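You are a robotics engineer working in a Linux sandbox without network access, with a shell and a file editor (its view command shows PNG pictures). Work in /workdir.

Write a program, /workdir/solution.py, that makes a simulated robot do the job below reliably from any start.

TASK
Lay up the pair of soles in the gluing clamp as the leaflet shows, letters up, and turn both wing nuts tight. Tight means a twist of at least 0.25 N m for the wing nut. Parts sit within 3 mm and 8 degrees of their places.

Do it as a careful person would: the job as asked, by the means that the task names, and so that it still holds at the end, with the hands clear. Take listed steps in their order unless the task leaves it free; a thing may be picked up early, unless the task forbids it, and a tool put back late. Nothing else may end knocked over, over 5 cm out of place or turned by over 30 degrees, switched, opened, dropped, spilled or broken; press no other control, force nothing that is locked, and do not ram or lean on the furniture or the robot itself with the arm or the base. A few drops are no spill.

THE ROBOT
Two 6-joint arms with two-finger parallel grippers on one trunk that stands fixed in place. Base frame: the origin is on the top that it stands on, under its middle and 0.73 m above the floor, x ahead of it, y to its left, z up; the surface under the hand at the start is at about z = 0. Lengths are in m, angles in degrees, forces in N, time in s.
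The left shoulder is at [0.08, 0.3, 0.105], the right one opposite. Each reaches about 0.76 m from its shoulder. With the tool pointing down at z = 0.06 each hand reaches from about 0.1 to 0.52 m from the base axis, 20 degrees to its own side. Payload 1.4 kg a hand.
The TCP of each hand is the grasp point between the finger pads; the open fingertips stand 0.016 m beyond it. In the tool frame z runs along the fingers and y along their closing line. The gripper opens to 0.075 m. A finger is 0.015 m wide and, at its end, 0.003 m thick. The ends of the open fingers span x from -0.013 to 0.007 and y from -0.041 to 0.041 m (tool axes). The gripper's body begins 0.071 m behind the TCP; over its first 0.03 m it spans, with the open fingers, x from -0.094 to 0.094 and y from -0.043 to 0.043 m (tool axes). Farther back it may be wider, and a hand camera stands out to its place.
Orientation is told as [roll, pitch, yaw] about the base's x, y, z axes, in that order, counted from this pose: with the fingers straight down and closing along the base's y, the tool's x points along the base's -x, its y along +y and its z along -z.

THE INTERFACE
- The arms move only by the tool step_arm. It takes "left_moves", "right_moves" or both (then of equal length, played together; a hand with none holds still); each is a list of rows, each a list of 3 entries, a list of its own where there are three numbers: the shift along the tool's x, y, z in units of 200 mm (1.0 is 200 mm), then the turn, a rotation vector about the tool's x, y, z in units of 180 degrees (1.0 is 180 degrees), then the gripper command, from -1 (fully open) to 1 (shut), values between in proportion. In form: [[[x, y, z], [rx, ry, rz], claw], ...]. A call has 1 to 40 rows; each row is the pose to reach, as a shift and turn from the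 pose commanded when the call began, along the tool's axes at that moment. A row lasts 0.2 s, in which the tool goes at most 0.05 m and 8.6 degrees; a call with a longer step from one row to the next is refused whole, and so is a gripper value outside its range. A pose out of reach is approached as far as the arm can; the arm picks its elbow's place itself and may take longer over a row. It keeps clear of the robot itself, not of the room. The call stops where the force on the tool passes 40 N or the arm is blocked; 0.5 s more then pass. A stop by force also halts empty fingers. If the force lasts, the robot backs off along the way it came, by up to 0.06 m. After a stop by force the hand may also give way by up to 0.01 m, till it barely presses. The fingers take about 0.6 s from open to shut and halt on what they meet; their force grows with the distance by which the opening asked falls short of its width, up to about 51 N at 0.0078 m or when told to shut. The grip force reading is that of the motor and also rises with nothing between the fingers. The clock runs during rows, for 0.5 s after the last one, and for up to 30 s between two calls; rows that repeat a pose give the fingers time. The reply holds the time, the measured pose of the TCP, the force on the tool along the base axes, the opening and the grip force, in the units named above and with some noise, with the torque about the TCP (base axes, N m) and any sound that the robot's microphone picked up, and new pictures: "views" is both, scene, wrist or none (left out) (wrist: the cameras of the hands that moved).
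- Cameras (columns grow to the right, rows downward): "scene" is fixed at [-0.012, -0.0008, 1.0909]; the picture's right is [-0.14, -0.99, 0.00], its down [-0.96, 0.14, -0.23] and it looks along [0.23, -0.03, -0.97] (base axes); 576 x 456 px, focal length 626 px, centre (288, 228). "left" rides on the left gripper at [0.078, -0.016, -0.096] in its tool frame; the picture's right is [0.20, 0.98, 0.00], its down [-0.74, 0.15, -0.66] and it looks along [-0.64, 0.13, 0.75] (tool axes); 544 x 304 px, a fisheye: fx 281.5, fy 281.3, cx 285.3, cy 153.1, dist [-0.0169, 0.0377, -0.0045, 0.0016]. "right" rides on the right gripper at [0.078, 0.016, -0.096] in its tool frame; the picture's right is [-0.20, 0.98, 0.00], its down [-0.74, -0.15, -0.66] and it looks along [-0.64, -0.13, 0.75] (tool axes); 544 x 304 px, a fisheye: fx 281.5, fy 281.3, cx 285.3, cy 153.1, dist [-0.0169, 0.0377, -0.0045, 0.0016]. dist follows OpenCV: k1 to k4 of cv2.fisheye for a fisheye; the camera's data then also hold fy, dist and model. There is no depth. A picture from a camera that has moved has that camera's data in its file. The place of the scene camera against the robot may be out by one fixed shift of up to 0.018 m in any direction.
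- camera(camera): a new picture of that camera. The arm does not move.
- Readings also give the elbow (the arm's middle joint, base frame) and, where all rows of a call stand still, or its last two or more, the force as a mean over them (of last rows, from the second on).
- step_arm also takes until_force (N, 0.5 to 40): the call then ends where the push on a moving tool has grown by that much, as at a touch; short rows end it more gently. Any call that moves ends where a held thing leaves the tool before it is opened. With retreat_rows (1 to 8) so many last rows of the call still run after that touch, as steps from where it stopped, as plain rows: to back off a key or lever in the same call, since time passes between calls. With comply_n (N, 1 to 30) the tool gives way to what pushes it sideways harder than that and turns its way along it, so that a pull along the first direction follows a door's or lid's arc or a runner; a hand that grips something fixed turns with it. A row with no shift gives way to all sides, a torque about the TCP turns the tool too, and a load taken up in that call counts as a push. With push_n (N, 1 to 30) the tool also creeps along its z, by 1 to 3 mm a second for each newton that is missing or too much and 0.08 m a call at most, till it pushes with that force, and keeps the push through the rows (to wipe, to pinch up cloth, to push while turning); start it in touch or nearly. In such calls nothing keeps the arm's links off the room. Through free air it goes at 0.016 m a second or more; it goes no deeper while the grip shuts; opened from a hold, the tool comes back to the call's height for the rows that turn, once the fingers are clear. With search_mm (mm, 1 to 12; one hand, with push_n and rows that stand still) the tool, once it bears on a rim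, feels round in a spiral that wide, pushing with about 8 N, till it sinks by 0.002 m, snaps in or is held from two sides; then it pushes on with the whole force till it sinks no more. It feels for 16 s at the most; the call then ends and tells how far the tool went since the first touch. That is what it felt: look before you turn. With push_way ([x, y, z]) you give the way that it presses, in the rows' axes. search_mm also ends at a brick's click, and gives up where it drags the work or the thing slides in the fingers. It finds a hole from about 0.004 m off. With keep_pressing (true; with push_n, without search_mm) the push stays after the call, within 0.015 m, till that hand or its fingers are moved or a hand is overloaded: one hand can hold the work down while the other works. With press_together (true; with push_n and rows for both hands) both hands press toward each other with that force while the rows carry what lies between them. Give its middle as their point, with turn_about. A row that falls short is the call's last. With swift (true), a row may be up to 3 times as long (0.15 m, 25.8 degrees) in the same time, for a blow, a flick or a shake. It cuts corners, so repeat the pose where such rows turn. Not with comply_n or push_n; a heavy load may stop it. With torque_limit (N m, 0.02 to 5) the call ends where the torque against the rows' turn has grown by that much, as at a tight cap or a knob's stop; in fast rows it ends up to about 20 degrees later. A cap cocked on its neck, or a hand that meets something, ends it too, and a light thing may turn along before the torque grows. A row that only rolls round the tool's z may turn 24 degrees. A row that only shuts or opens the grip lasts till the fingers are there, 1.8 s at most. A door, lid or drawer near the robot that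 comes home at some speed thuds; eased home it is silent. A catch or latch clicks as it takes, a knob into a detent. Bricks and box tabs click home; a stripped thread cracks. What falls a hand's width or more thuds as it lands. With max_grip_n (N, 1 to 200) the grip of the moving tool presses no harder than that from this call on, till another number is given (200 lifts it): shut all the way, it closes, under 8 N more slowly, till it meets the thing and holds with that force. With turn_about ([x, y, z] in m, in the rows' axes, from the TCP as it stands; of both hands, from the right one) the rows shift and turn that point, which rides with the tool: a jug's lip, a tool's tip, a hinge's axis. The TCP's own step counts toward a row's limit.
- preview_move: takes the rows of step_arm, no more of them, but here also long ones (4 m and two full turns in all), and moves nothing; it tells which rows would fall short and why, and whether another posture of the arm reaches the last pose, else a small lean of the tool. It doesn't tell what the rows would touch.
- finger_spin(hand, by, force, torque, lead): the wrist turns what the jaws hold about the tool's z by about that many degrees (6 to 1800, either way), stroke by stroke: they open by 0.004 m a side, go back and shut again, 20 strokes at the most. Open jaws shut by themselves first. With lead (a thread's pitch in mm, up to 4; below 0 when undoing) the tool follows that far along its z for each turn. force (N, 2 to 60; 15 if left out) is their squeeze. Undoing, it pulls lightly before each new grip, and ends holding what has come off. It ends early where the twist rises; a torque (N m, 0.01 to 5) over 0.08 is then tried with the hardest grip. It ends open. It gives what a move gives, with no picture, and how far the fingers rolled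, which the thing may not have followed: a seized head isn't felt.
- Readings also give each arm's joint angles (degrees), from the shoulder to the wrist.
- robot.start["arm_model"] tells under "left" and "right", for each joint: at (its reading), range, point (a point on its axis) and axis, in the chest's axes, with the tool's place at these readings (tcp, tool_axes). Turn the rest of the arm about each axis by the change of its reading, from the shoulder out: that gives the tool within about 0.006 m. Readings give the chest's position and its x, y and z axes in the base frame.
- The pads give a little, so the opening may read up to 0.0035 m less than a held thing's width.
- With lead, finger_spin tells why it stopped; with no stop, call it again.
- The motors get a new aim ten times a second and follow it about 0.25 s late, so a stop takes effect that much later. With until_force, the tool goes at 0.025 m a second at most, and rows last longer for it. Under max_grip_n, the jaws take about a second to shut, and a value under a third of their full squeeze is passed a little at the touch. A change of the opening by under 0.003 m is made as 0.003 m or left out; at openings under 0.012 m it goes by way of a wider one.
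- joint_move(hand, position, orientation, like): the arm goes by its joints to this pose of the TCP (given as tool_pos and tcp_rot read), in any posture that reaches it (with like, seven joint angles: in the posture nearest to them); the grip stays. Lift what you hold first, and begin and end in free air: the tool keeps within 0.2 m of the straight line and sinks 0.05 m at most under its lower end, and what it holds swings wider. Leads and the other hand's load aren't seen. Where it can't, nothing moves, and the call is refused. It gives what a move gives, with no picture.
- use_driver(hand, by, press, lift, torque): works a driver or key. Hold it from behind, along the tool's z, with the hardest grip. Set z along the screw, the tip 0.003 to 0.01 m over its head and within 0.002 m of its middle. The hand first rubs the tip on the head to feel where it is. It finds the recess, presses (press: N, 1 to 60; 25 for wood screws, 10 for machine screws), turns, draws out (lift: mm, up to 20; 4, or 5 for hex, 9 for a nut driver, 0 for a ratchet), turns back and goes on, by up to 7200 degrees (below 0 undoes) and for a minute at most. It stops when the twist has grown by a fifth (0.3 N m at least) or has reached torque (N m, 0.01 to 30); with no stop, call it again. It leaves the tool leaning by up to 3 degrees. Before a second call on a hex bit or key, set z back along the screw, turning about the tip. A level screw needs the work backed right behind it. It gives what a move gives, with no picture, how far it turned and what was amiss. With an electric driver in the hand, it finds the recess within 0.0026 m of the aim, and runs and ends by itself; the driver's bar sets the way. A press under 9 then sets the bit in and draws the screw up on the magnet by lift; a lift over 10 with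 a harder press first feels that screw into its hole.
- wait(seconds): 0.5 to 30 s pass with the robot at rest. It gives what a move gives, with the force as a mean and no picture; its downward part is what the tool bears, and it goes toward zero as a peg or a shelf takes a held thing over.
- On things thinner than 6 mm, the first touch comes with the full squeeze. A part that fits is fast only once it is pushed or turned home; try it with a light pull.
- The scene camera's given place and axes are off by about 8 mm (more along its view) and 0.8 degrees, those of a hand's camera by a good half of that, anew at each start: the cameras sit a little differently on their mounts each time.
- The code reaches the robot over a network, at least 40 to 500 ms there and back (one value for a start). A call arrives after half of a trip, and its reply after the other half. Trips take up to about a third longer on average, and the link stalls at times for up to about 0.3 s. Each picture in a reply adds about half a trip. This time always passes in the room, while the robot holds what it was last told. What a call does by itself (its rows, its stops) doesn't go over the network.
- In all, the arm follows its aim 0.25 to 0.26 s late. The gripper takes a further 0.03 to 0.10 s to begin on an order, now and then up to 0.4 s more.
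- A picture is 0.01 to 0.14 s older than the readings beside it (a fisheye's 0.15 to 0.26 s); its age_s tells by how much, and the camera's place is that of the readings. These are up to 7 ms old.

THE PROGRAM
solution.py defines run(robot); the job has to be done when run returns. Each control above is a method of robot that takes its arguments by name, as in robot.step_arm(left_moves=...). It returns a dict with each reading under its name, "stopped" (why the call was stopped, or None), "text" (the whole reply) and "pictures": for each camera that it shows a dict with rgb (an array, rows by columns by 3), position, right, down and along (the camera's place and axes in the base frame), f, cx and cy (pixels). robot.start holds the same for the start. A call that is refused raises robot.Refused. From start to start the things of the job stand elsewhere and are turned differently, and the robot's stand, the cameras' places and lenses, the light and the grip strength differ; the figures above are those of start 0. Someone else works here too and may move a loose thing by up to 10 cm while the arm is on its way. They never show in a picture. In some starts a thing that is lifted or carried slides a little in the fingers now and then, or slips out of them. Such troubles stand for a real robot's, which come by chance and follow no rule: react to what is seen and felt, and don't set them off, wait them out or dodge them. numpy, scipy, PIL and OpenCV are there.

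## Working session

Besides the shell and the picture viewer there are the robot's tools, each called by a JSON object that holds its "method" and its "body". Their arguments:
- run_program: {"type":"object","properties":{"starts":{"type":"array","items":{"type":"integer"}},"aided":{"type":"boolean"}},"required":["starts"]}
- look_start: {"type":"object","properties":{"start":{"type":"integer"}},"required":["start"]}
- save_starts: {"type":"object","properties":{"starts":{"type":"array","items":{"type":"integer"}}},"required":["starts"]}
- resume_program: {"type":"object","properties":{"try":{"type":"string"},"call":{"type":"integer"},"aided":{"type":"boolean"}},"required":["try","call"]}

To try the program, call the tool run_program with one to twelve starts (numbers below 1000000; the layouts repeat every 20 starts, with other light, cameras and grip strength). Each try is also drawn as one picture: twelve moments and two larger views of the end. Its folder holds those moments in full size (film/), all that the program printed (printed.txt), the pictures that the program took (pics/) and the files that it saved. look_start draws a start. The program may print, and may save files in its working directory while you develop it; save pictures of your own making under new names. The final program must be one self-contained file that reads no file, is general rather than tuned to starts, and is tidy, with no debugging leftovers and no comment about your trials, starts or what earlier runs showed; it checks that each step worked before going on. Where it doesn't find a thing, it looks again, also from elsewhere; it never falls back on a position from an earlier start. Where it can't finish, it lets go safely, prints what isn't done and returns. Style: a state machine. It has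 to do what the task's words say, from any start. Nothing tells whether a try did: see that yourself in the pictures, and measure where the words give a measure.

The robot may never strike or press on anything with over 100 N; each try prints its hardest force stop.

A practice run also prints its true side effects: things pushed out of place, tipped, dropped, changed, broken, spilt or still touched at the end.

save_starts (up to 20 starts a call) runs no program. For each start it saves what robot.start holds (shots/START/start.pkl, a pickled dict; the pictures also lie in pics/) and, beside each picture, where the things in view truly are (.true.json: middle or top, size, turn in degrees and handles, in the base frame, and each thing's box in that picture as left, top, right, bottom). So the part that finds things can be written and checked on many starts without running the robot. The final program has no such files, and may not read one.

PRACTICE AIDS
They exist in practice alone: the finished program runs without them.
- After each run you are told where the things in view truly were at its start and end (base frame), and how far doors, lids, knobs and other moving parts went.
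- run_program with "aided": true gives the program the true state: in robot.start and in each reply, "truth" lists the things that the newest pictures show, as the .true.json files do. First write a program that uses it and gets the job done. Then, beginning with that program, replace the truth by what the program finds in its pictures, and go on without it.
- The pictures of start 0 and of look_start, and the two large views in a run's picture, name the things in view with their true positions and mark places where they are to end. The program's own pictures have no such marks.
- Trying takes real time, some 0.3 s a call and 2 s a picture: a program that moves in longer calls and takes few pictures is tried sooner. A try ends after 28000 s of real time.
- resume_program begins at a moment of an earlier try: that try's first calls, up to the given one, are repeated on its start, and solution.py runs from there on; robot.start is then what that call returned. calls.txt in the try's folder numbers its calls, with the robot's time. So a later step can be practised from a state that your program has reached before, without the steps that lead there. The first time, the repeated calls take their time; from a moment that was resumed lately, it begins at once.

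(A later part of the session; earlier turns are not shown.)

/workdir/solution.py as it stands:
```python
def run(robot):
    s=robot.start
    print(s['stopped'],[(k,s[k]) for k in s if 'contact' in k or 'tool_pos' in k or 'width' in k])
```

```bash
cd /workdir && cp bak/solution_045.py solution.py && wc -l solution.py && cp -r src bak/src_1231_0120 && ls src dev bak && ls runs | tail -20
```

```text
2134 solution.py
bak:
solution_033.py
solution_035.py
solution_040.py
solution_045.py
src_1229_2146
src_1229_2250
src_1230_0010
src_1230_0210
src_1230_0230
src_1230_0420
src_1230_0600
src_1230_0730
src_1230_0830
src_1230_1000
src_1230_1330
src_1230_1630
src_1230_2300
src_1230_2345
src_1231_0120

dev:
__pycache__
acc.py
ba_bed.py
ba_finger.py
bed_ba.pkl
build.py
cam.py
cams.py
cases.py
e1.py
e2.py
e3.py
ed.py
finger.pkl
gripf.py
held.py
ins.py
kin.py
kin0.py
lay.py
mkcases.py
mksurv.py
mont.py
nom.pkl
nutstat.py
peck.py
peck2.py
peck3.py
replay.py
rp.py
small.py
small2.py
sol.py
srstat.py
t13.py
t201.py
t56.py
tcase.py
tcase2.py
tdrag.py
tend.py
tfall.py
tfind.py
tfind2.py
tfind3.py
tmp_e.py
tmp_t.py
tnose.py
torient.py
tplan.py
tplan2.py
tpush.py
trace.txt
trecall.py
truth.py
tslide.py
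tsurv.py
tsurvey.py
viz.py
wrapper.py
wrapper_drops.py
xl.py
xp.py

src:
a_shapes.py
b_arm.py
c_vision.py
d_find.py
e_plan.py
f_rig.py
g_job.py
041_start608
041_start609
041_start611
042_start608
043_start608
044_start608
045_start612
045_start613
045_start614
045_start615
045_start616
045_start617
045_start618
045_start619
045_start620
045_start621
045_start622
045_start628
046_start616
047_start616
```

```bash
cd /workdir && cat src/e_plan.py
```

```text
# ---------------------------------------------------------------- planning

def furniture(board):
    """The leaflet's easel behind the board, the camera's pole and the feet of the arms."""
    easel = np.array([(0, 0), (0.2, 0), (0.2, 0.275)]) + (BOARD_SIZE[0] / 2 + 5 * MM, 0)
    solids = [(Prism([easel], -0.24, 0.24, "paper", step=1), board.pose @ turn(0, 90))]
    for middle, radius, high in (((0, 0), 0.055, 0.08), ((0, 0), 0.025, 1.0),
                                 ((0.06, 0.3), 0.05, 0.15), ((0.06, -0.3), 0.05, 0.15)):
        solids.append((Prism([circle(radius, middle)], 0, high, "paper"), np.eye(4)))
    return solids


class Relief:
    """How high things stand at each place of the table."""

    CELL, CORNER, CELLS = 2 * MM, np.array([-0.1, -0.8]), np.array([450, 800])

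    def __init__(self, solids):
        heights, far = np.zeros(self.CELLS, np.float32), 50.0
        for prism, pose in solids:
            corners = carry(pose, list(itertools.product(*prism.box.T)))
            low, high = self.cells(corners.min(0)), self.cells(corners.max(0)) + 1
            cells = np.mgrid[low[0]:high[0], low[1]:high[1]].reshape(2, -1).T
            eye = np.r_[corners.mean(0)[:2], far]
            rays = np.c_[cells * self.CELL + self.CORNER, np.zeros(len(cells))] - eye
            near, reach, _ = prism.hit(carry(inverse(pose), eye), rays @ pose[:3, :3])
            met = tuple(cells[near].T)
            heights[met] = np.maximum(heights[met], far * (1 - reach))
        self.maps = {0: heights}

    def cells(self, points):
        return np.clip(((points[..., :2] - self.CORNER) / self.CELL + 0.5).astype(int), 0, self.CELLS - 1)

    def under(self, points, margin=0.0):
        """The greatest height within a margin round each point; the least, if the margin is negative."""
        radius = int(round(margin / self.CELL))
        if radius not in self.maps:
            disc = cv2.getStructuringElement(cv2.MORPH_ELLIPSE, (2 * abs(radius) + 1,) * 2)
            self.maps[radius] = (cv2.dilate if radius > 0 else cv2.erode)(self.maps[0], disc)
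        cells = self.cells(points)
        return self.maps[radius][cells[..., 0], cells[..., 1]]

    def gap(self, poses, points, margin):
        """For each pose, how far the points that it carries stay above everything."""
        points = carry_all(poses, points)
        return (points[..., 2] - self.under(points, margin)).min(1)


def gripper_points(opening, step):
    """Points on the fingers, the gripper's body, its camera and the wrist, in the tool frame."""
    finger = np.vstack([np.linspace(a, b, int(length(b - a) / step) + 2) for piece in FINGER_PIECES
                        for a, b in itertools.combinations(FINGER[piece], 2)])
    first = np.unique(np.round(finger / step * 1.5), axis=0, return_index=True)[1]
    finger = np.vstack([FINGER, finger[first]]) + [0, opening / 2, 0]
    body = np.mgrid[-0.094:0.094:13j, -0.043:0.043:7j, -0.071:-0.071:1j].reshape(3, -1).T
    upper = np.vstack([np.mgrid[-0.094:0.108:4j, -0.045:0.045:2j, -0.09:-0.13:2j].reshape(3, -1).T,
                       np.mgrid[-0.09:0:2j, -0.045:0.045:2j, -0.18:-0.23:2j].reshape(3, -1).T])
    return np.vstack([finger, finger * [1, -1, 1], body, upper])


class Grasp:
    """The tool's pose in a part's frame, the width that it meets and how awkward it is.

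    A final grasp will do for the clamp; a tipping one takes a part on its edge, to set it right.
    """

    def __init__(self, pose, width, cost, final=True, tipping=False):
        self.pose, self.width, self.cost, self.final, self.tipping = pose, width, cost, final, tipping
        self.opening = width + 10 * MM


def pinch(x, y, height, yaw, pitch):
    """The tool from above, with the lowest corner of its fingertips at a height."""
    return tool_at((x, y, height + 6 * MM * abs(np.sin(pitch * RAD))), yaw, pitch) @ shift(z=-TIP)


def side_grasps(part):
    """Grasps from above, by two opposite sides."""
    flips, pitches = (0, 180), (0, -10, 10, -20, 20, -30, 30)
    if part.kind == "washer":
        return [Grasp(pinch(0, 0, 2 * MM, yaw, pitch), 2 * WASHER_RADIUS, abs(pitch) / 8)
                for yaw in range(0, 360, 30) for pitch in pitches]
    if part.kind == "bar":
        return [Grasp(pinch(x, 0, 2 * MM, yaw, pitch), 20 * MM, abs(pitch) / 8 + abs(x) * 100, final=x == 0)
                for x in (0, -35 * MM, 35 * MM) for yaw in flips for pitch in pitches]
    if part.kind == "nut":
        return [Grasp(pinch(0, 0, 2.5 * MM, yaw, pitch), 2 * HUB_RADIUS, abs(pitch) / 8, final=pitch == 0)
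                for yaw in flips for pitch in pitches]
    # Each place has its x, y, slant and width; the heel and the ball serve where the waist is hemmed in.
    height, waist = 2 * MM, [(-30, 2.6, 4.8, 51), (-24, 3.1, 4.8, 51), (-18, 3.6, 4, 51)]
    if part.kind == "pad":
        height, waist = 3 * MM, [(-30, 1.5, 2, 55), (-24, 1.5, 2, 55), (-15, 1.3, 1, 55)]
    return [Grasp(pinch(x * MM, y * MM * part.side, height, yaw + slant * part.side, pitch), width * MM,
                  pitch ** 2 / 40 + abs(x + 24) / 12 + yaw / 180 + 10 * spare, final=not spare)
            for spare, places in enumerate((waist, [(-50, 2.3, 3, 50), (33, 0.7, -11, 63)]))
            for x, y, slant, width in places for yaw in flips for pitch in pitches]


def face_grasps(part):
    """Grasps by the upper and the lower face, over either edge."""
    found, thickness = [], THICKNESS[part.kind]
    for x, angle in itertools.product((0, -22 * MM, 22 * MM) if part.long else (0,), (-90, 90)):
        frame = shift(x, 0, thickness / 2) @ turn(0, angle)
        points = carry(inverse(frame), part.points)
        height = max(points[np.abs(points[:, 0]) < 6 * MM, 2].max() - 12 * MM, 0)
        found += [Grasp(frame @ pinch(0, 0, height, yaw, pitch) @ shift(x=MM), thickness + MM,
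                        abs(pitch) / 8 + abs(x) * 100, final=False, tipping=True)
                  for yaw in (0, 180) for pitch in (0, -15, 15)]
    return found


class Leg:
    """One carry: which hand takes the part how, where it lets go, and how the part then rests."""

    def __init__(self, hand, grasp, target, rest=None):
        self.hand, self.grasp, self.target = hand, grasp, target
        self.final = rest is None
        self.rest = target if self.final else rest


class Planner:
    """Finds the fewest and easiest carries that bring a part to one of its goal poses."""

    LEG, LIFT, DRAW = 12.0, 20 * MM, 30 * MM
    # What it costs if the gripper comes within these margins of a thing, where it has to and where it may choose.
    TIGHT = [(0, np.inf), (2 * MM, 8), (4 * MM, 1.5), (8 * MM, 1)]
    LOOSE = [(6 * MM, np.inf), (10 * MM, 3)]

    def __init__(self, options, estimate, board, part):
        self.options, self.filter, self.board, self.part = list(options), estimate, board, part
        self.relief = Relief(estimate.solids([part]))

    def costs(self, poses, margins, allowed=True, moves=(shift(z=LIFT),)):
        """For each option and pose of the part: the cost of holding it there and through the moves."""
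        table, shapes = np.full((len(self.options), len(poses)), np.inf), {}
        for row, (hand, grasp), wanted in zip(table, self.options, np.broadcast_to(allowed, table.shape)):
            if grasp.opening not in shapes:
                shapes[grasp.opening] = gripper_points(grasp.opening, 4 * MM + 1.5 * margins[0][0])
            tools = poses[wanted] @ grasp.pose
            room = np.min([hand.room(tools)] + [hand.room(move @ tools) for move in moves], axis=0)
            able = np.flatnonzero(room > 1)
            cost = grasp.cost / 2 + np.interp(room[able], (1, 3.5, 9), (18, 2.2, 0))
            points = carry_all(tools[able], shapes[grasp.opening])
            for margin, price in margins:
                cost += np.where((points[..., 2] - self.relief.under(points, margin)).min(1) < 0.5 * MM, price, 0)
            row[np.flatnonzero(wanted)[able]] = cost
        return table

    def spots(self):
        """Poses of the part on free, firm places of the board, and their costs; soles are best laid on battens."""
        grid = [BOARD_SIZE[axis] * np.linspace(-0.44, 0.44, count) for axis, count in enumerate((13, 31))]
        racks = [BATTEN_X.mean() + np.array([-15, 0, 15]) * MM, BATTEN_Y]
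        places = [*itertools.product(*grid), *itertools.product(*racks)]
        turns = np.array([turn(2, yaw) for yaw in range(0, 360, 30)])
        poses = (np.array([self.board.pose @ shift(*place) for place in places])[:, None] @ turns).reshape(-1, 4, 4)
        ground, things = Relief(self.board.solids()), Relief(self.filter.solids([self.part, self.board]))
        runners = [[(end * x * MM, y * MM, 0) for x in range(30, 70, 4)] for end in (1, -1) for y in (12, -12)]
        props = np.min([ground.under(carry_all(poses, runner)).max(1) for runner in runners], axis=0)
        bridged = (props > BOARD_Z + 3 * MM) & self.part.long
        points = carry_all(poses, self.part.points)
        poses[:, 2, 3] = ground.under(points, 8 * MM).max(1)
        around = points + 0.1 * (points - poses[:, None, :3, 3])
        firm = bridged | (ground.under(around).min(1) > np.maximum(poses[:, 2, 3] - MM, BOARD_Z / 2))
        free = firm & (things.under(points, 6 * MM).max(1) == 0)
        near = things.under(points[free], 14 * MM).max(1) > 0
        return poses[free], 5.0 * near + 7.0 * (self.part.kind in GLUED) * ~bridged[free]

    def plan(self, pose, goals, entry, holder=None):
        """The legs from a pose to a goal, or None; `entry` lists the moves needed at the goal.

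        With a holder, a pair of hand and grasp, the part is already in that hand.
        """
        if holder is None:
            first = self.costs(pose[None], self.TIGHT)[:, 0]
        else:
            first = np.r_[0, np.full(len(self.options), np.inf)]
            self.options.insert(0, holder)
        last = self.costs(goals, self.TIGHT, [[grasp.final] for _, grasp in self.options], entry)
        ways = [(first, [])]
        if (first + last.min(1)).min() > self.LEG:
            ways += self.relays(first, pose[:3, 3], goals[0, :3, 3])
        reached, trail = min(ways, key=lambda way: (way[0] + last.min(1)).min())
        total = reached + last.min(1)
        row = total.argmin()
        legs = [Leg(*self.options[row], goals[last[row].argmin()])]
        for rests, releases, carriers in trail[::-1]:
            rest, row = rests[row], carriers[row]
            legs.insert(0, Leg(*self.options[row], rest @ releases[row], rest))
        return legs if np.isfinite(total.min()) else None

    def relays(self, first, start, end):
        """With one, two and three rests on the way: each option's cost to hold the part, and the trail there."""
        rests, drawbacks = self.spots()
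        if not len(rests):
            return []
        tipping = np.array([grasp.tipping for _, grasp in self.options])
        take = self.costs(rests, self.LOOSE, ~tipping[:, None])
        put, releases = take.copy(), np.tile(np.eye(4), (len(take), 1, 1))
        for row in np.flatnonzero(tipping & np.isfinite(first)):
            way, only = np.sign(self.options[row][1].pose[1, 2]), np.arange(len(take))[:, None] == row
            releases[row] = tipped(self.part, way)
            put[row] = np.max([self.costs(rests @ shift(y=-way * drawn) @ releases[row], self.LOOSE, only)[row]
                               for drawn in (0, self.DRAW)], axis=0)
        put += self.LEG + drawbacks + 6 * (length(rests[:, :3, 3] - start) + length(rests[:, :3, 3] - end))
        ways = [(first, [])]
        for _ in range(3):
            reached, trail = ways[-1]
            arrive = reached[:, None] + put
            onward = arrive.min(0) + take
            spots = onward.argmin(1)
            ways.append((onward.min(1), trail + [(rests[spots], releases, arrive.argmin(0)[spots])]))
        return ways[1:]

    def drag(self, pose, distances):
        """A leg on which the shut fingers move a hemmed-in or propped part to where it can be taken, or None."""
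        core, own = 0.9 * self.part.points + 0.1 * self.part.points.mean(0), Relief(self.part.solids())
        # A loose nut or washer may be shoved aside.
        small = [body for body in self.filter.bodies if body.parent is self.board and not body.long]
        firm = Relief(self.filter.solids([self.part] + small))
        ways = np.array([shift(*step) for far in distances for step in circle(far * MM, count=12)])
        level = ways @ flat(*pose[:2, 3], BOARD_Z, heading(pose))
        comes_down = (firm.gap(level, self.part.points, 0) > -2 * MM) & (tilt(pose) < 60)
        ends = np.where(comes_down[:, None, None], level, ways @ pose)
        costs = self.costs(ends, self.LOOSE).min(0) + 100 * length(ways[:, :3, 3])
        found = []
        for cost, way in zip(costs[np.isfinite(costs)], ways[np.isfinite(costs)]):
            stages = np.array([shift(*share * way[:3, 3]) for share in np.linspace(0, 1, max(distances) // 9)])
            blocked, shoves = (each.gap(stages[1:] @ pose, core, 0).min() < -3 * MM for each in (firm, self.relief))
            # A little chance keeps a futile try from being repeated.
            found += [(cost + 4 * shoves + price + self.filter.random.uniform(0, 3), stages, *touch)
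                      for price, *touch in touches(carry(pose, self.part.points), way[:3, 3]) if not blocked]
        for _, stages, point, pushing in sorted(found, key=lambda entry: entry[0]):
            for tool, hand in itertools.product(self.strokes(point, pushing, stages, own), self.filter.hands):
                if hand.room(stages @ tool).min() > 4:
                    return Leg(hand, Grasp(inverse(pose) @ tool, 0, 0, final=False), *[stages[-1] @ pose] * 2)
        return None

    def strokes(self, point, pushing, stages, own):
        """Poses of the shut fingers, behind the part or on its top, from which they can go through the stages."""
        shut = gripper_points(0, 4 * MM)
        tools = np.array([pinch(*point, yaw, pitch) for pitch in (0, -15, 15) for yaw in range(0, 360, 30)])
        clear = np.min([self.relief.gap(stage @ tools, shut, 4 * MM) for stage in stages], axis=0)
        touch = own.gap(tools, shut, 2 * MM * pushing)
        sink = np.minimum(clear, touch)
        tools[:, 2, 3] -= sink
        return tools[sink > 5 * MM if pushing else clear > touch + 2 * MM]


def touches(points, way):
    """Where fingertips may move a part along a way: cost, place at the part's height, and whether they push it."""
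    middle, along = points.mean(0), unit(way)
    found, levers = [(5, middle, False)], np.cross(points - middle, along)[:, 2]
    for lever in np.array([0, 25, -25, 50, -50, 70, -70]) * MM:
        near = points[np.abs(levers - lever) < 6 * MM]
        if len(near):
            rear = np.r_[near[(near @ along).argmin(), :2], near[:, 2].max()]
            found += [(60 * abs(lever), rear - gap * along, True) for gap in (7 * MM, 12 * MM)]
    return found


def tipped(part, way):
    """A part that leans on its edge toward +y or -y, a little above the ground."""
    edge = shift(y=way * (way * part.points[part.points[:, 2] < 0.5 * MM, 1]).max())
    return above(edge @ turn(0, -way * (30 if part.kind == "nut" else 45)) @ inverse(edge), 5 * MM)


def backed(tool, distance):
    """The tool drawn back along the faces of its fingers, as steeply as they stand."""
    closing = tool[:3, 1]
    return shift(*distance * unit(np.array([0, 0, 1]) - closing[2] * closing)) @ tool


def within_reach(hand, pose, points, relief, margin, floor):
    """The pose, leant outward as far as the reach needs and raised to keep its gap above things."""
    bearing = unit(hand.posture(pose)[:2])
    leans = np.array([nudged(pose, np.r_[0, 0, 0, lean * bearing[1], -lean * bearing[0], 0])
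                      for lean in np.arange(0, 50, 2.0)])
    lowest = carry_all(leans, points)[..., 2].min(1)
    leans[:, 2, 3] += np.maximum(np.maximum(8 * MM - relief.gap(leans, points, margin), floor - lowest), 0)
    able = np.flatnonzero(hand.room(leans) > 1.5)
    return leans[able[0]] if len(able) else None


def route(hand, start, end, points, relief, floor=0.0):
    """Poses that lead up from the start, across above everything and down to the end, or None.

    The way across may draw the arm in or stretch it out, where that lets it stay lower.
    """
    def across(tuck):
        ends = [hand.posture(start), hand.posture(end)]
        inner = [np.r_[posture[:2] - tuck * unit(posture[:2]), posture[2:]] for posture in ends]
        stops = [ends[0], *inner, ends[1]] if tuck else ends
        return np.array([hand.posed(posture) for first, last in zip(stops, stops[1:]) for posture in np.linspace(
            first, last, int(max(length((last - first)[:2]) / 0.02, np.abs(last - first)[3:].max() / 7)) + 2)])

    ways = [(tuck, across(tuck)) for tuck in (0, 0.04, 0.09, -0.08)]
    for margin in (24 * MM, 12 * MM, 6 * MM):
        found = []
        for tuck, way in ways:
            rise = np.maximum(12 * MM - relief.gap(way, points, margin), floor - carry_all(way, points)[..., 2].min(1))
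            height = (way[:, 2, 3] + np.maximum(rise, 0)).max()
            up, down = ([above(pose, z - pose[2, 3]) for z in np.arange(pose[2, 3] + 0.015, height, 0.015)]
                        for pose in (start, end))
            level = [above(pose, height - pose[2, 3]) for pose in way]
            poses = [pose if hand.room(pose) > 1.5 else within_reach(hand, pose, points, relief, margin, 0)
                     for pose in up + level + down[::-1]]
            if all(pose is not None for pose in poses):
                found.append((height + 0.7 * abs(tuck), poses + [end]))
        if found:
            return min(found, key=lambda entry: entry[0])[1]
    return None
```

```bash
cd /workdir && cat src/f_rig.py
```

```text
# ---------------------------------------------------------------- motion

# The upward force that tells of a touch (N).
TOUCH = 6


def line(start, end, stride, swing):
    """Poses from start (left out) to end in even steps."""
    step = between(start, end)
    count = int(max(1, np.ceil(length(step[:3]) / stride), np.ceil(length(step[3:]) / swing)))
    return [nudged(start, step * (k + 1) / count) for k in range(count)]


class Rig:
    """Moves the hands to true poses and keeps the filter up with the readings."""

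    def __init__(self, robot, hands, estimate):
        self.robot, self.hands, self.filter = robot, hands, estimate
        self.stopped = None

    def play(self, hand, steps, **options):
        """One call of rows, given as poses in the tool's frame. Tells whether it ran to its end."""
        claw = float(np.clip(1 - 2 * hand.claw / FULL_OPENING, -1, 1))
        last, steps = steps[-1], [between(np.eye(4), step) for step in steps]
        rows = [[(step[:3] / 0.2).tolist(), (step[3:] / 180).tolist(), claw] for step in steps]
        try:
            reply = self.robot.step_arm(**{hand.name + "_moves": rows}, **options)
        except self.robot.Refused as refusal:
            self.stopped = str(refusal)
            return False
        for each in self.hands:
            before = each.joints
            each.read(reply)
            if np.abs(each.joints - before).max() > 0.3:
                self.filter.travelled(each, each.joints - before)
        self.stopped = reply["stopped"]
        # The joints hunt round their aim, so only a part of a small miss is taken for real.
        miss = between(hand.reading, hand.aim @ last)
        known = not self.stopped and "push_n" not in options
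        hand.aim = nudged(hand.reading, known * miss * min(0.7, 1.5 * MM / (length(miss[:3]) + 1e-9)))
        return not self.stopped

    def move(self, hand, poses, stride=0.03, swing=8.0, **options):
        """Lead the tool through true poses, unless one of them is well out of reach."""
        if hand.room(np.array(poses)).min() < -10:
            return False
        aims = [hand.aim]
        for pose in poses:
            aims += line(aims[-1], hand.chain(hand.joints_for(pose))[0], stride, swing)
        aims.append(aims[-1])
        return all(self.play(hand, [inverse(aims[first]) @ aim for aim in aims[first + 1:first + 41]], **options)
                   for first in range(0, len(aims) - 1, 40))

    def reach(self, hand, pose, stride):
        """Move to a nearby pose, and once more if the tool has ended clearly off it in free air."""
        self.move(hand, [pose], stride)
        if length((hand.pose - pose)[:3, 3]) > 1.8 * MM and hand.force[2] < TOUCH:
            self.move(hand, [pose], stride)

    def jaws(self, hand, opening, force=200):
        hand.claw = min(opening, FULL_OPENING)
        self.play(hand, [np.eye(4)] * 2, max_grip_n=force)

    def recall(self, hand, joints):
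        """Reckon with other readings of a hand, to work through an earlier view."""
        self.filter.travelled(hand, joints - hand.joints)
        hand.joints = joints

    def look(self, hand):
        return View(hand, self.robot.camera(camera=hand.name)["pictures"][hand.name])
```

```bash
cd /workdir && sed -n 1,420p src/g_job.py
```

```text
# ---------------------------------------------------------------- the job

GRIP = {"midsole": 16, "footbed": 16, "bar": 200, "nut": 200}
# The share of its edges that has to fit before a part counts as found.
NEEDED = {"bar": 0.55, "washer": 0.63, "nut": 0.63}
# Above this height nothing stands on the board.
SKY = BOARD_Z + STUD_TOP + 22 * MM
# The left hand's places for looking over its half of the table: x, y, yaw and pitch.
POSTS = np.array([(0.39, 0.30, 0, -8), (0.38, 0.47, 10, -10), (0.23, 0.48, 10, 0), (0.22, 0.31, 0, 0),
                  (0.22, 0.14, -20, 0), (0.26, 0.10, -90, 0), (0.26, -0.03, -90, 0), (0.38, 0.12, -20, -15)])
# Where to try for a stud, along the tool's x and y; the camera judges x the worst.
PECKS = np.array([(0, 0), (2, 0), (-2, 0), (1, -1), (1, 1), (0, 0), (-1, -1), (-1, 1), (3, -1), (3, 1),
                  (4, 0), (-4, 0), (0, -2), (0, 2), (2, -2), (2, 2)]) * (MM, 1.7 * MM)
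# The soft arm falls short by this much when it drags something.
DRAG_LAG = 16 * MM
# The thread: its pitch, how far a nut runs down it, and the half turns that this may take.
PITCH, RUN, FEWEST_STROKES, STROKES = 1.25 * MM, 7 * MM, 10, 16
# The twist that counts as tight, and the reading that proves it in spite of the joints' friction (N m).
TIGHT, FIRM = 0.25, 0.75
# A nut trails the turning hand by this angle, with a wing against a finger.
WING_LAG = 21
# The tool's height over a nut's underside while it turns the nut, and the openings that tell of a grip on the hub.
HUB_GRIP, HUB_NARROWEST, HUB_WIDEST = TIP + 3 * MM, 12 * MM, 18.5 * MM


class Seat:
    """A place in the clamp, in the bed's frame, and the part that has been put there."""

    def __init__(self, name, kind, side, pose, clear):
        self.name, self.kind, self.side, self.pose = name, kind, side, pose
        self.rise = clear - pose[2, 3]
        self.part = None

    def goals(self, bed):
        """The poses in which a part fits here."""
        step = {"bar": 180, "washer": 30, "nut": 10}.get(self.kind, 360)
        return np.array([bed.pose @ self.pose @ turn(2, yaw) for yaw in range(0, 360, step)])

    def entry(self, bed):
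        """The moves that a hand needs room for when it holds a part at the seat."""
        axis = bed.pose @ self.pose
        turns = (-60, -120, -180) if self.kind == "nut" else ()
        return [shift(z=self.rise)] + [axis @ turn(2, yaw) @ inverse(axis) for yaw in turns]


def seats():
    """The leaflet's steps in their order."""
    steps, level = [], PLATE
    for kind in SOLES:
        steps += [Seat(f"{name} {kind}", kind, side, shift(0, side * SOLE_Y, level), PIN_TOP + 4 * MM)
                  for name, side in (("left", 1), ("right", -1))]
        level += THICKNESS[kind]
    level -= GROOVE_DEPTH
    for kind, height in (("bar", level), ("washer", level + THICKNESS["bar"]), ("nut", STUD_TOP - LEAD_IN)):
        steps += [Seat(f"{name} {kind}", kind, 0, flat(x, 0, height, 90), STUD_TOP + 4 * MM)
                  for name, x in (("toe", STUD_X), ("heel", -STUD_X))]
    return steps


def alike(planned, seen):
    """Whether a plan for one pose of a part still holds for another."""
    change = between(planned, seen)
    return length(change[:3]) < 8 * MM and length(change[3:]) < 7


def note(*words):
    print(*words, flush=True)


class Job:
    """The state machine. Each state is a method that returns the next state."""

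    TRIES, SURVEYS = 20, 8

    def __init__(self, robot):
        self.hands = [Hand(1, robot.start), Hand(-1, robot.start)]
        self.bed, self.board, self.seats = Body("bed", "bed"), Body("board", "board"), seats()
        self.parts = [Body(seat.name if seat.side else seat.kind, seat.kind, seat.side) for seat in self.seats]
        self.filter = Filter(self.hands, [self.bed, self.board] + self.parts)
        self.rig = Rig(robot, self.hands, self.filter)
        self.seat = self.part = self.origin = self.leg = self.options = self.first = None
        self.tries = self.misses = self.searches = self.surveys = self.strokes = 0
        self.snug = False

    def run(self):
        state = self.survey
        while state is not None:
            state = state()

    @property
    def laid(self):
        return [seat.part for seat in self.seats if seat.part is not None]

    @property
    def place(self):
        """The pose of the current seat; for a bar, a washer or a nut it lies on the stud's axis."""
        return self.bed.pose @ self.seat.pose

    @property
    def marks(self):
        """The clamp and the top of what lies in it, by which a camera finds its place."""
        return [self.bed] + [part for part in self.laid if part.kind != "nut"][-6:]

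    # ------------------------------------------------------------ getting about

    def shape(self, hand):
        """Points of the gripper and of what it holds, in the tool frame."""
        points = gripper_points(hand.width, 10 * MM)
        return points if hand.held is None else np.vstack([points, carry(hand.held.local, hand.held.points)])

    def relief(self):
        return Relief(self.filter.solids([hand.held for hand in self.hands]))

    def go(self, hand, pose, floor=0.0):
        """Take a hand over everything to a pose, with the other hand out of the way."""
        other = self.hands[hand is self.hands[0]]
        if other.side * other.pose[1, 3] < 0.4 and other.side * pose[1, 3] > other.side * other.pose[1, 3] - 0.5:
            self.park(other)
        poses = route(hand, hand.pose, pose, self.shape(hand), self.relief(), floor)
        return poses is not None and self.rig.move(hand, poses)

    def park(self, hand):
        pose = tool_at((0.26, 0.47 * hand.side, 0.14), 0)
        poses = route(hand, hand.pose, pose, self.shape(hand), self.relief(), SKY)
        self.rig.move(hand, poses or [above(hand.pose, 0.05), pose])

    def hover(self, hand, pose, height):
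        """A pose within reach at a height over another."""
        raised = within_reach(hand, above(pose, height), self.shape(hand), self.relief(), 4 * MM, 0)
        return above(pose, height) if raised is None else raised

    # ------------------------------------------------------------ looking

    def look(self, hand):
        """A new picture, with the hand's errors brought up to date from the clamp and the board."""
        return self.anchor(self.rig.look(hand))

    def anchor(self, view, needed=0.45):
        self.filter.loosen(self.bed, doubt(0.1, 0, 0, 0.04))
        view.edges, view.shows_clamp = None, False
        if self.filter.observe(view, self.marks + [self.board], needed) >= needed:
            fits = view.edges.fits[view.edges.owner < len(self.marks)]
            view.shows_clamp = fits.sum() > 0.5 * len(fits) + 3
        return view

    def clamp_in_place(self, view):
        """Whether the view shows the clamp where it was, or only a little pushed aside."""
        start = self.filter.state()
        if not view.shows_clamp:
            self.filter.loosen(self.bed, doubt(4, 0, 0, 3))
            if not self.anchor(view, 0.65).shows_clamp:
                self.filter.restore(start)
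        return view.shows_clamp

    def measure(self, view, body, *doubts):
        """Fit a body to a view, with ever wider doubt while it fits badly; returns the share that fits, or 0."""
        start, best = self.filter.state(), (0.0, None)
        for sigmas, enough in zip(doubts, (0.72, 0.6, 0)):
            self.filter.restore(start)
            self.filter.loosen(body, sigmas)
            share = self.filter.observe(view, [body], 0.45)
            if share > best[0] + 0.1 * (best[0] >= 0.45):
                best = share, self.filter.state()
            if best[0] > enough:
                break
        self.filter.restore(best[1] if best[0] >= 0.45 else start)
        return best[0] * (best[0] >= 0.45)

    def likeliest(self, view, body, poses, sigmas, needed):
        """Fit a body from each of several poses and keep the best; the first is favoured a little."""
        start, best = self.filter.state(), (-1.0, None)
        for index, pose in enumerate(poses):
            self.filter.restore(start)
            self.filter.put(body, body.parent, pose, sigmas)
            share = self.filter.observe(view, [body], 0) - 0.04 * (index > 0)
            if share > best[0]:
                best = share, self.filter.state()
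        self.filter.restore(best[1] if best[0] >= needed else start)
        return best[0] >= needed

    def measure_resting(self, view, part, *wider):
        lean = min(0.2 + tilt(part.pose) / 15, 6)
        wide = doubt(5, 3, 7, 6) if self.searches else doubt(5, 0.3, lean, 6)
        return self.measure(view, part, doubt(2, 0.2, lean, 3), wide, *wider)

    def measure_held(self, view, part, may_slide=True):
        """Fit the part in the fingers; a long one that fits badly may have slid or swung far in them."""
        slight = np.array([0.7 * MM, 0.3 * MM, 0.2 * MM, 0.3, 0.7, 0.7])
        loose = np.array([4 * MM, 0.7 * MM, 1.5 * MM, 1.5, 6, 3])
        share = self.measure(view, part, slight, loose)
        if share < 0.6 and part.long and may_slide:
            poses = [part.parent.pose @ turn(1, swing) @ part.local @ shift(x=slide * MM)
                     for swing in (0, -14, 14) for slide in (0, -9, 9, -18, 18, -27, 27, -36, 36)]
            self.likeliest(view, part, poses, loose, max(share + 0.2, 0.6))

    def tour(self):
        """Pictures from all posts of both hands; later tours stray from the posts."""
        views = []
        for hand in self.hands:
            if hand.held is None:
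                hand.claw = FULL_OPENING
            strays = self.filter.random.uniform(-1, 1, POSTS.shape) * (0.02, 0.04, 20, 4) * (self.surveys > 1)
            for x, y, yaw, pitch in POSTS + strays:
                self.go(hand, self.hover(hand, tool_at((x, y * hand.side, 0.145), yaw * hand.side, pitch), 0), SKY)
                views.append(self.rig.look(hand))
        return views

    def orient(self, views):
        """Find the board and the clamp in views of both hands, and learn the arms' errors from them."""
        if not self.find_board(views, 20):
            return False
        finder = Finder(self.filter, views, "steel")
        finder.keep_to(self.board)
        found = finder.candidates(self.bed)
        if not found:
            return False
        rough = flat(*found[0][1][:2, 3], BOARD_Z, heading(found[0][1]))
        ranked = finder.ranked(self.bed, rough)
        finders = [[Finder(self.filter, [view], "steel") for view in [v for v in ranked if v.hand is hand][:3]]
                   for hand in self.hands]
        self.filter.put(self.bed, None, rough, doubt(30, 0.2, 0.05, 5))
        return self.lock(finders[0], range(4)) and self.lock(finders[1], [0]) and self.find_board(views, 6)

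    def register(self, views):
        """Work out the camera's place for each view, from the clamp outward; tells whether the clamp showed."""
        clamp = self.bed.pose[:3, 3]
        for view in sorted(views, key=lambda view: length((carry(view.camera, (0, 0, 0.25)) - clamp)[:2])):
            self.rig.recall(view.hand, view.joints)
            self.anchor(view)
            if view.hand.held is None:
                self.filter.observe_fingers(view)
            view.fix(self.board)
        return sum(view.shows_clamp for view in views) > 2

    def find_board(self, views, millimetres):
        self.board.local = None
        pose = Finder(self.filter, views, "mat").middle()
        if pose is not None:
            self.filter.put(self.board, None, pose, doubt(millimetres, 0.2, 0.05, millimetres / 6))
            self.filter.furniture = furniture(self.board)
        return pose is not None

    def lock(self, finders, quarters):
        """Fit one hand's view to the clamp, whose square plate may be turned by these quarter turns."""
        start, rough = self.filter.state(), self.bed.pose
        for finder in finders:
            view, results = finder.views[0], []
            poses = [pose for _, pose in finder.candidates(self.bed)[:4]] or [rough]
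            seen = min(poses, key=lambda pose: length((pose - rough)[:2, 3]))
            sight = np.r_[unit(seen[:3, 3] - view.camera[:3, 3]) * 20 * MM, 0, 0, 0]
            noise = np.diag(doubt(4, 4, 6, 2) ** 2) + np.outer(sight, sight)
            for quarter in quarters:
                self.rig.recall(view.hand, view.joints)
                self.bed.local = rough @ turn(2, 90 * quarter)
                yaw = heading(self.bed.pose) + wrap(heading(seen) - heading(rough), 90)
                self.filter.suggest(view, self.bed, flat(*seen[:2, 3], BOARD_Z, yaw), noise)
                results.append((self.filter.observe(view, self.marks), self.filter.state()))
                self.filter.restore(start)
            share, state = max(results, key=lambda result: result[0])
            if share > (0.62 if self.laid else 0.72):
                self.filter.restore(state)
                return True
        return False

    def find(self, views, bodies, lean=0.0):
        """Look for one of some like bodies in all views together, then in each alone. Returns it, or None."""
        colour = bodies[0].prisms[0].colour
        screens = [part for part in self.parts if part.known and not lean]
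        needed = NEEDED.get(bodies[0].kind, 0.6)
        if self.searches and not lean and self.part.long and self.part.kind == bodies[0].kind:
            # A long part that may have fallen has to fit well before it is taken to lie flat.
            needed = 0.75
        finder = Finder(self.filter, views, colour, screens)
        scouts = (Finder(self.filter, [view], colour, screens) for view in views if len(views) > 1)
        found = (finder.settle(bodies, self.board, lean, scout, needed) for scout in itertools.chain([finder], scouts))
        return next(filter(None, found), None)

    def find_parts(self, views, lean=0.0):
        """Look in the views for every part whose place is not known, the big ones first."""
        for kind in dict.fromkeys(part.kind for part in self.parts):
            lost = [part for part in self.parts if part.kind == kind and part.local is None]
            while lost and self.find(views, lost, lean):
                lost = [part for part in lost if part.local is None]

    # ------------------------------------------------------------ states

    def survey(self):
        """Look over the whole table and find the board, the clamp and the loose parts."""
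        self.surveys += 1
        if self.surveys > self.SURVEYS:
            return self.give_up
        views = self.tour()
        if self.part is None or self.part.parent not in self.hands:
            for part in set(self.parts) - set(self.laid):
                part.local = None
        # The battens are left out while it is not known what covers them.
        prisms, self.board.prisms = self.board.prisms, self.board.prisms[:2]
        found = (self.bed.known or self.orient(views)) and self.register(views)
        self.board.prisms = prisms
        for hand in self.hands:
            self.rig.recall(hand, hand.solve(hand.reading)[0])
        if not found:
            note("The clamp was not found; looking again")
            self.bed.local = None
            return self.survey
        self.filter.furniture = furniture(self.board)
        for lean in (0, 8):
            self.find_parts(views, lean)
        return self.choose if self.seat is None else self.plan

    def search(self):
        """Look for the part from several sides round the place where it was."""
        hand, part = self.leg.hand, self.part
        place, part.local, views = part.pose[:3, 3], None, []
        self.searches += 1
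        if self.searches % 3 == 0:
            return self.survey
        bearing = np.arctan2(*(place - hand.base)[1::-1]) / RAD
        self.rig.move(hand, [self.hover(hand, hand.pose, max(SKY + TIP - hand.pose[2, 3], 0))], stride=0.015)
        hand.claw = FULL_OPENING
        for back, yaw in ((0.02, 0), (0.04, 60), (0.11, 0), (0.04, -60)):
            pose = flat(*place[:2], SKY + TIP, bearing + yaw) @ shift(x=-back) @ DOWN
            self.go(hand, self.hover(hand, pose, 0), SKY)
            views.append(self.look(hand))
            views[-1].fix(self.board)
            if self.searches == 1 and len(views) % 2 == 0 and self.find(views, [part]):
                return self.plan
        return self.plan if self.find(views, [part], 8) else self.survey

    def choose(self):
        """Take up the leaflet's next step."""
        self.seat = next((seat for seat in self.seats if seat.part is None), None)
        if self.seat is None:
            return self.finish
        free = [part for part in self.parts if (part.kind, part.side) == (self.seat.kind, self.seat.side)
                and part not in self.laid]
        self.part = min(free, key=lambda part: length((part.pose - self.place)[:3, 3]) if part.known else np.inf)
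        self.options = list(itertools.product(self.hands, side_grasps(self.part) + face_grasps(self.part)))
        self.tries = self.searches = 0
        return self.plan

    def plan(self):
        """Decide on the next carry of the part."""
        self.tries += 1
        held = self.part.parent in self.hands
        if self.tries > self.TRIES + 3 * held:
            return self.give_up
        if not self.part.known:
            note("The", self.part.name, "was not found; looking again")
            return self.survey
        planner = Planner(self.options, self.filter, self.board, self.part)
        holder = None
        if held:
            # A part that will not go into its place is put down and taken anew.
            grasp, final = self.leg.grasp, self.leg.final and self.misses < 2 and self.tries <= self.TRIES
            holder = self.leg.hand, Grasp(above(inverse(self.part.local), 2 * MM), grasp.width, 0, final, grasp.tipping)
        legs = planner.plan(self.part.pose, self.seat.goals(self.bed), self.seat.entry(self.bed), holder)
        if legs is not None:
            self.leg = legs[0]
            return self.carry if held else self.approach
        note("No way found to carry the", self.part.name)
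        if held:
            self.leg = Leg(*holder, self.origin, self.origin)
            return self.carry
        leg = planner.drag(self.part.pose, (20, 30, 45)) or planner.drag(self.part.pose, (70, 100))
        self.leg = leg or self.leg
        return self.drag if leg else self.survey

    def drag(self):
        """Move a part into the open, with the shut fingers pressed lightly on its top or on the ground behind it."""
        hand, part, rig = self.leg.hand, self.part, self.rig
        way, hand.claw = (self.leg.target - part.pose)[:3, 3], 0
        over = self.hover(hand, part.pose @ self.leg.grasp.pose, 0.04)
        if self.go(hand, over, self.floor(hand, part.pose)) and self.measure_resting(self.look(hand), part):
            rig.move(hand, [above(part.pose @ self.leg.grasp.pose, 3 * MM)], stride=6 * MM)
            rig.move(hand, [hand.pose] * 6, push_n=5)
            rig.move(hand, [shift(*way + DRAG_LAG * unit(way)) @ hand.pose], stride=3 * MM, push_n=5)
            rig.move(hand, [above(hand.pose, Planner.LIFT)], stride=6 * MM)
        return self.search

    def approach(self):
        """Bring the open hand over the part and find the part exactly."""
        hand, grasp, part = self.leg.hand, self.leg.grasp, self.part
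        planned = part.pose
        hand.claw = grasp.opening + 12 * MM
        if not self.go(hand, self.hover(hand, planned @ grasp.pose, 0.055), self.floor(hand, planned)):
            grasp.cost += 4
            self.park(hand)
            return self.plan
        view = self.look(hand)
        if not self.measure_resting(view, part):
            local, part.local = part.local, None
            view.fix(self.board)
            if not self.find([view], [part]):
                part.local = local
                return self.search
        return self.grip if alike(planned, part.pose) else self.plan

    def floor(self, hand, pose):
        """Long ways lead over the height of the studs, wherever the clamp may have been put meanwhile."""
        return SKY - 12 * MM if length((hand.pose - pose)[:2, 3]) > 0.1 else 0.0

    def grip(self):
        """Close on the part, lift it and see how it sits in the fingers."""
        hand, grasp, part, rig = self.leg.hand, self.leg.grasp, self.part, self.rig
        top = carry(part.pose, part.points)[:, 2].max()
        hand.claw = grasp.opening
        planned, tool = part.pose, part.pose @ grasp.pose
        rig.move(hand, [backed(tool, min(top - carry(tool, (0, 0, TIP))[2] + 7 * MM, Planner.LIFT))], stride=0.012)
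        if not self.measure_resting(self.look(hand), part):
            return self.search
        if not alike(planned, part.pose):
            return self.plan
        tool = part.pose @ grasp.pose
        rig.move(hand, [backed(tool, 5 * MM)], stride=5 * MM)
        if hand.force[2] < TOUCH:
            rig.reach(hand, tool, 3 * MM)
        if length((hand.pose - tool)[:3, 3]) < 3.5 * MM and hand.force[2] < 2.5 * TOUCH:
            rig.jaws(hand, 0, GRIP.get(part.kind, 30))
        if not 0.75 * grasp.width - 2.5 * MM < hand.width < grasp.width + 3.5 * MM:
```

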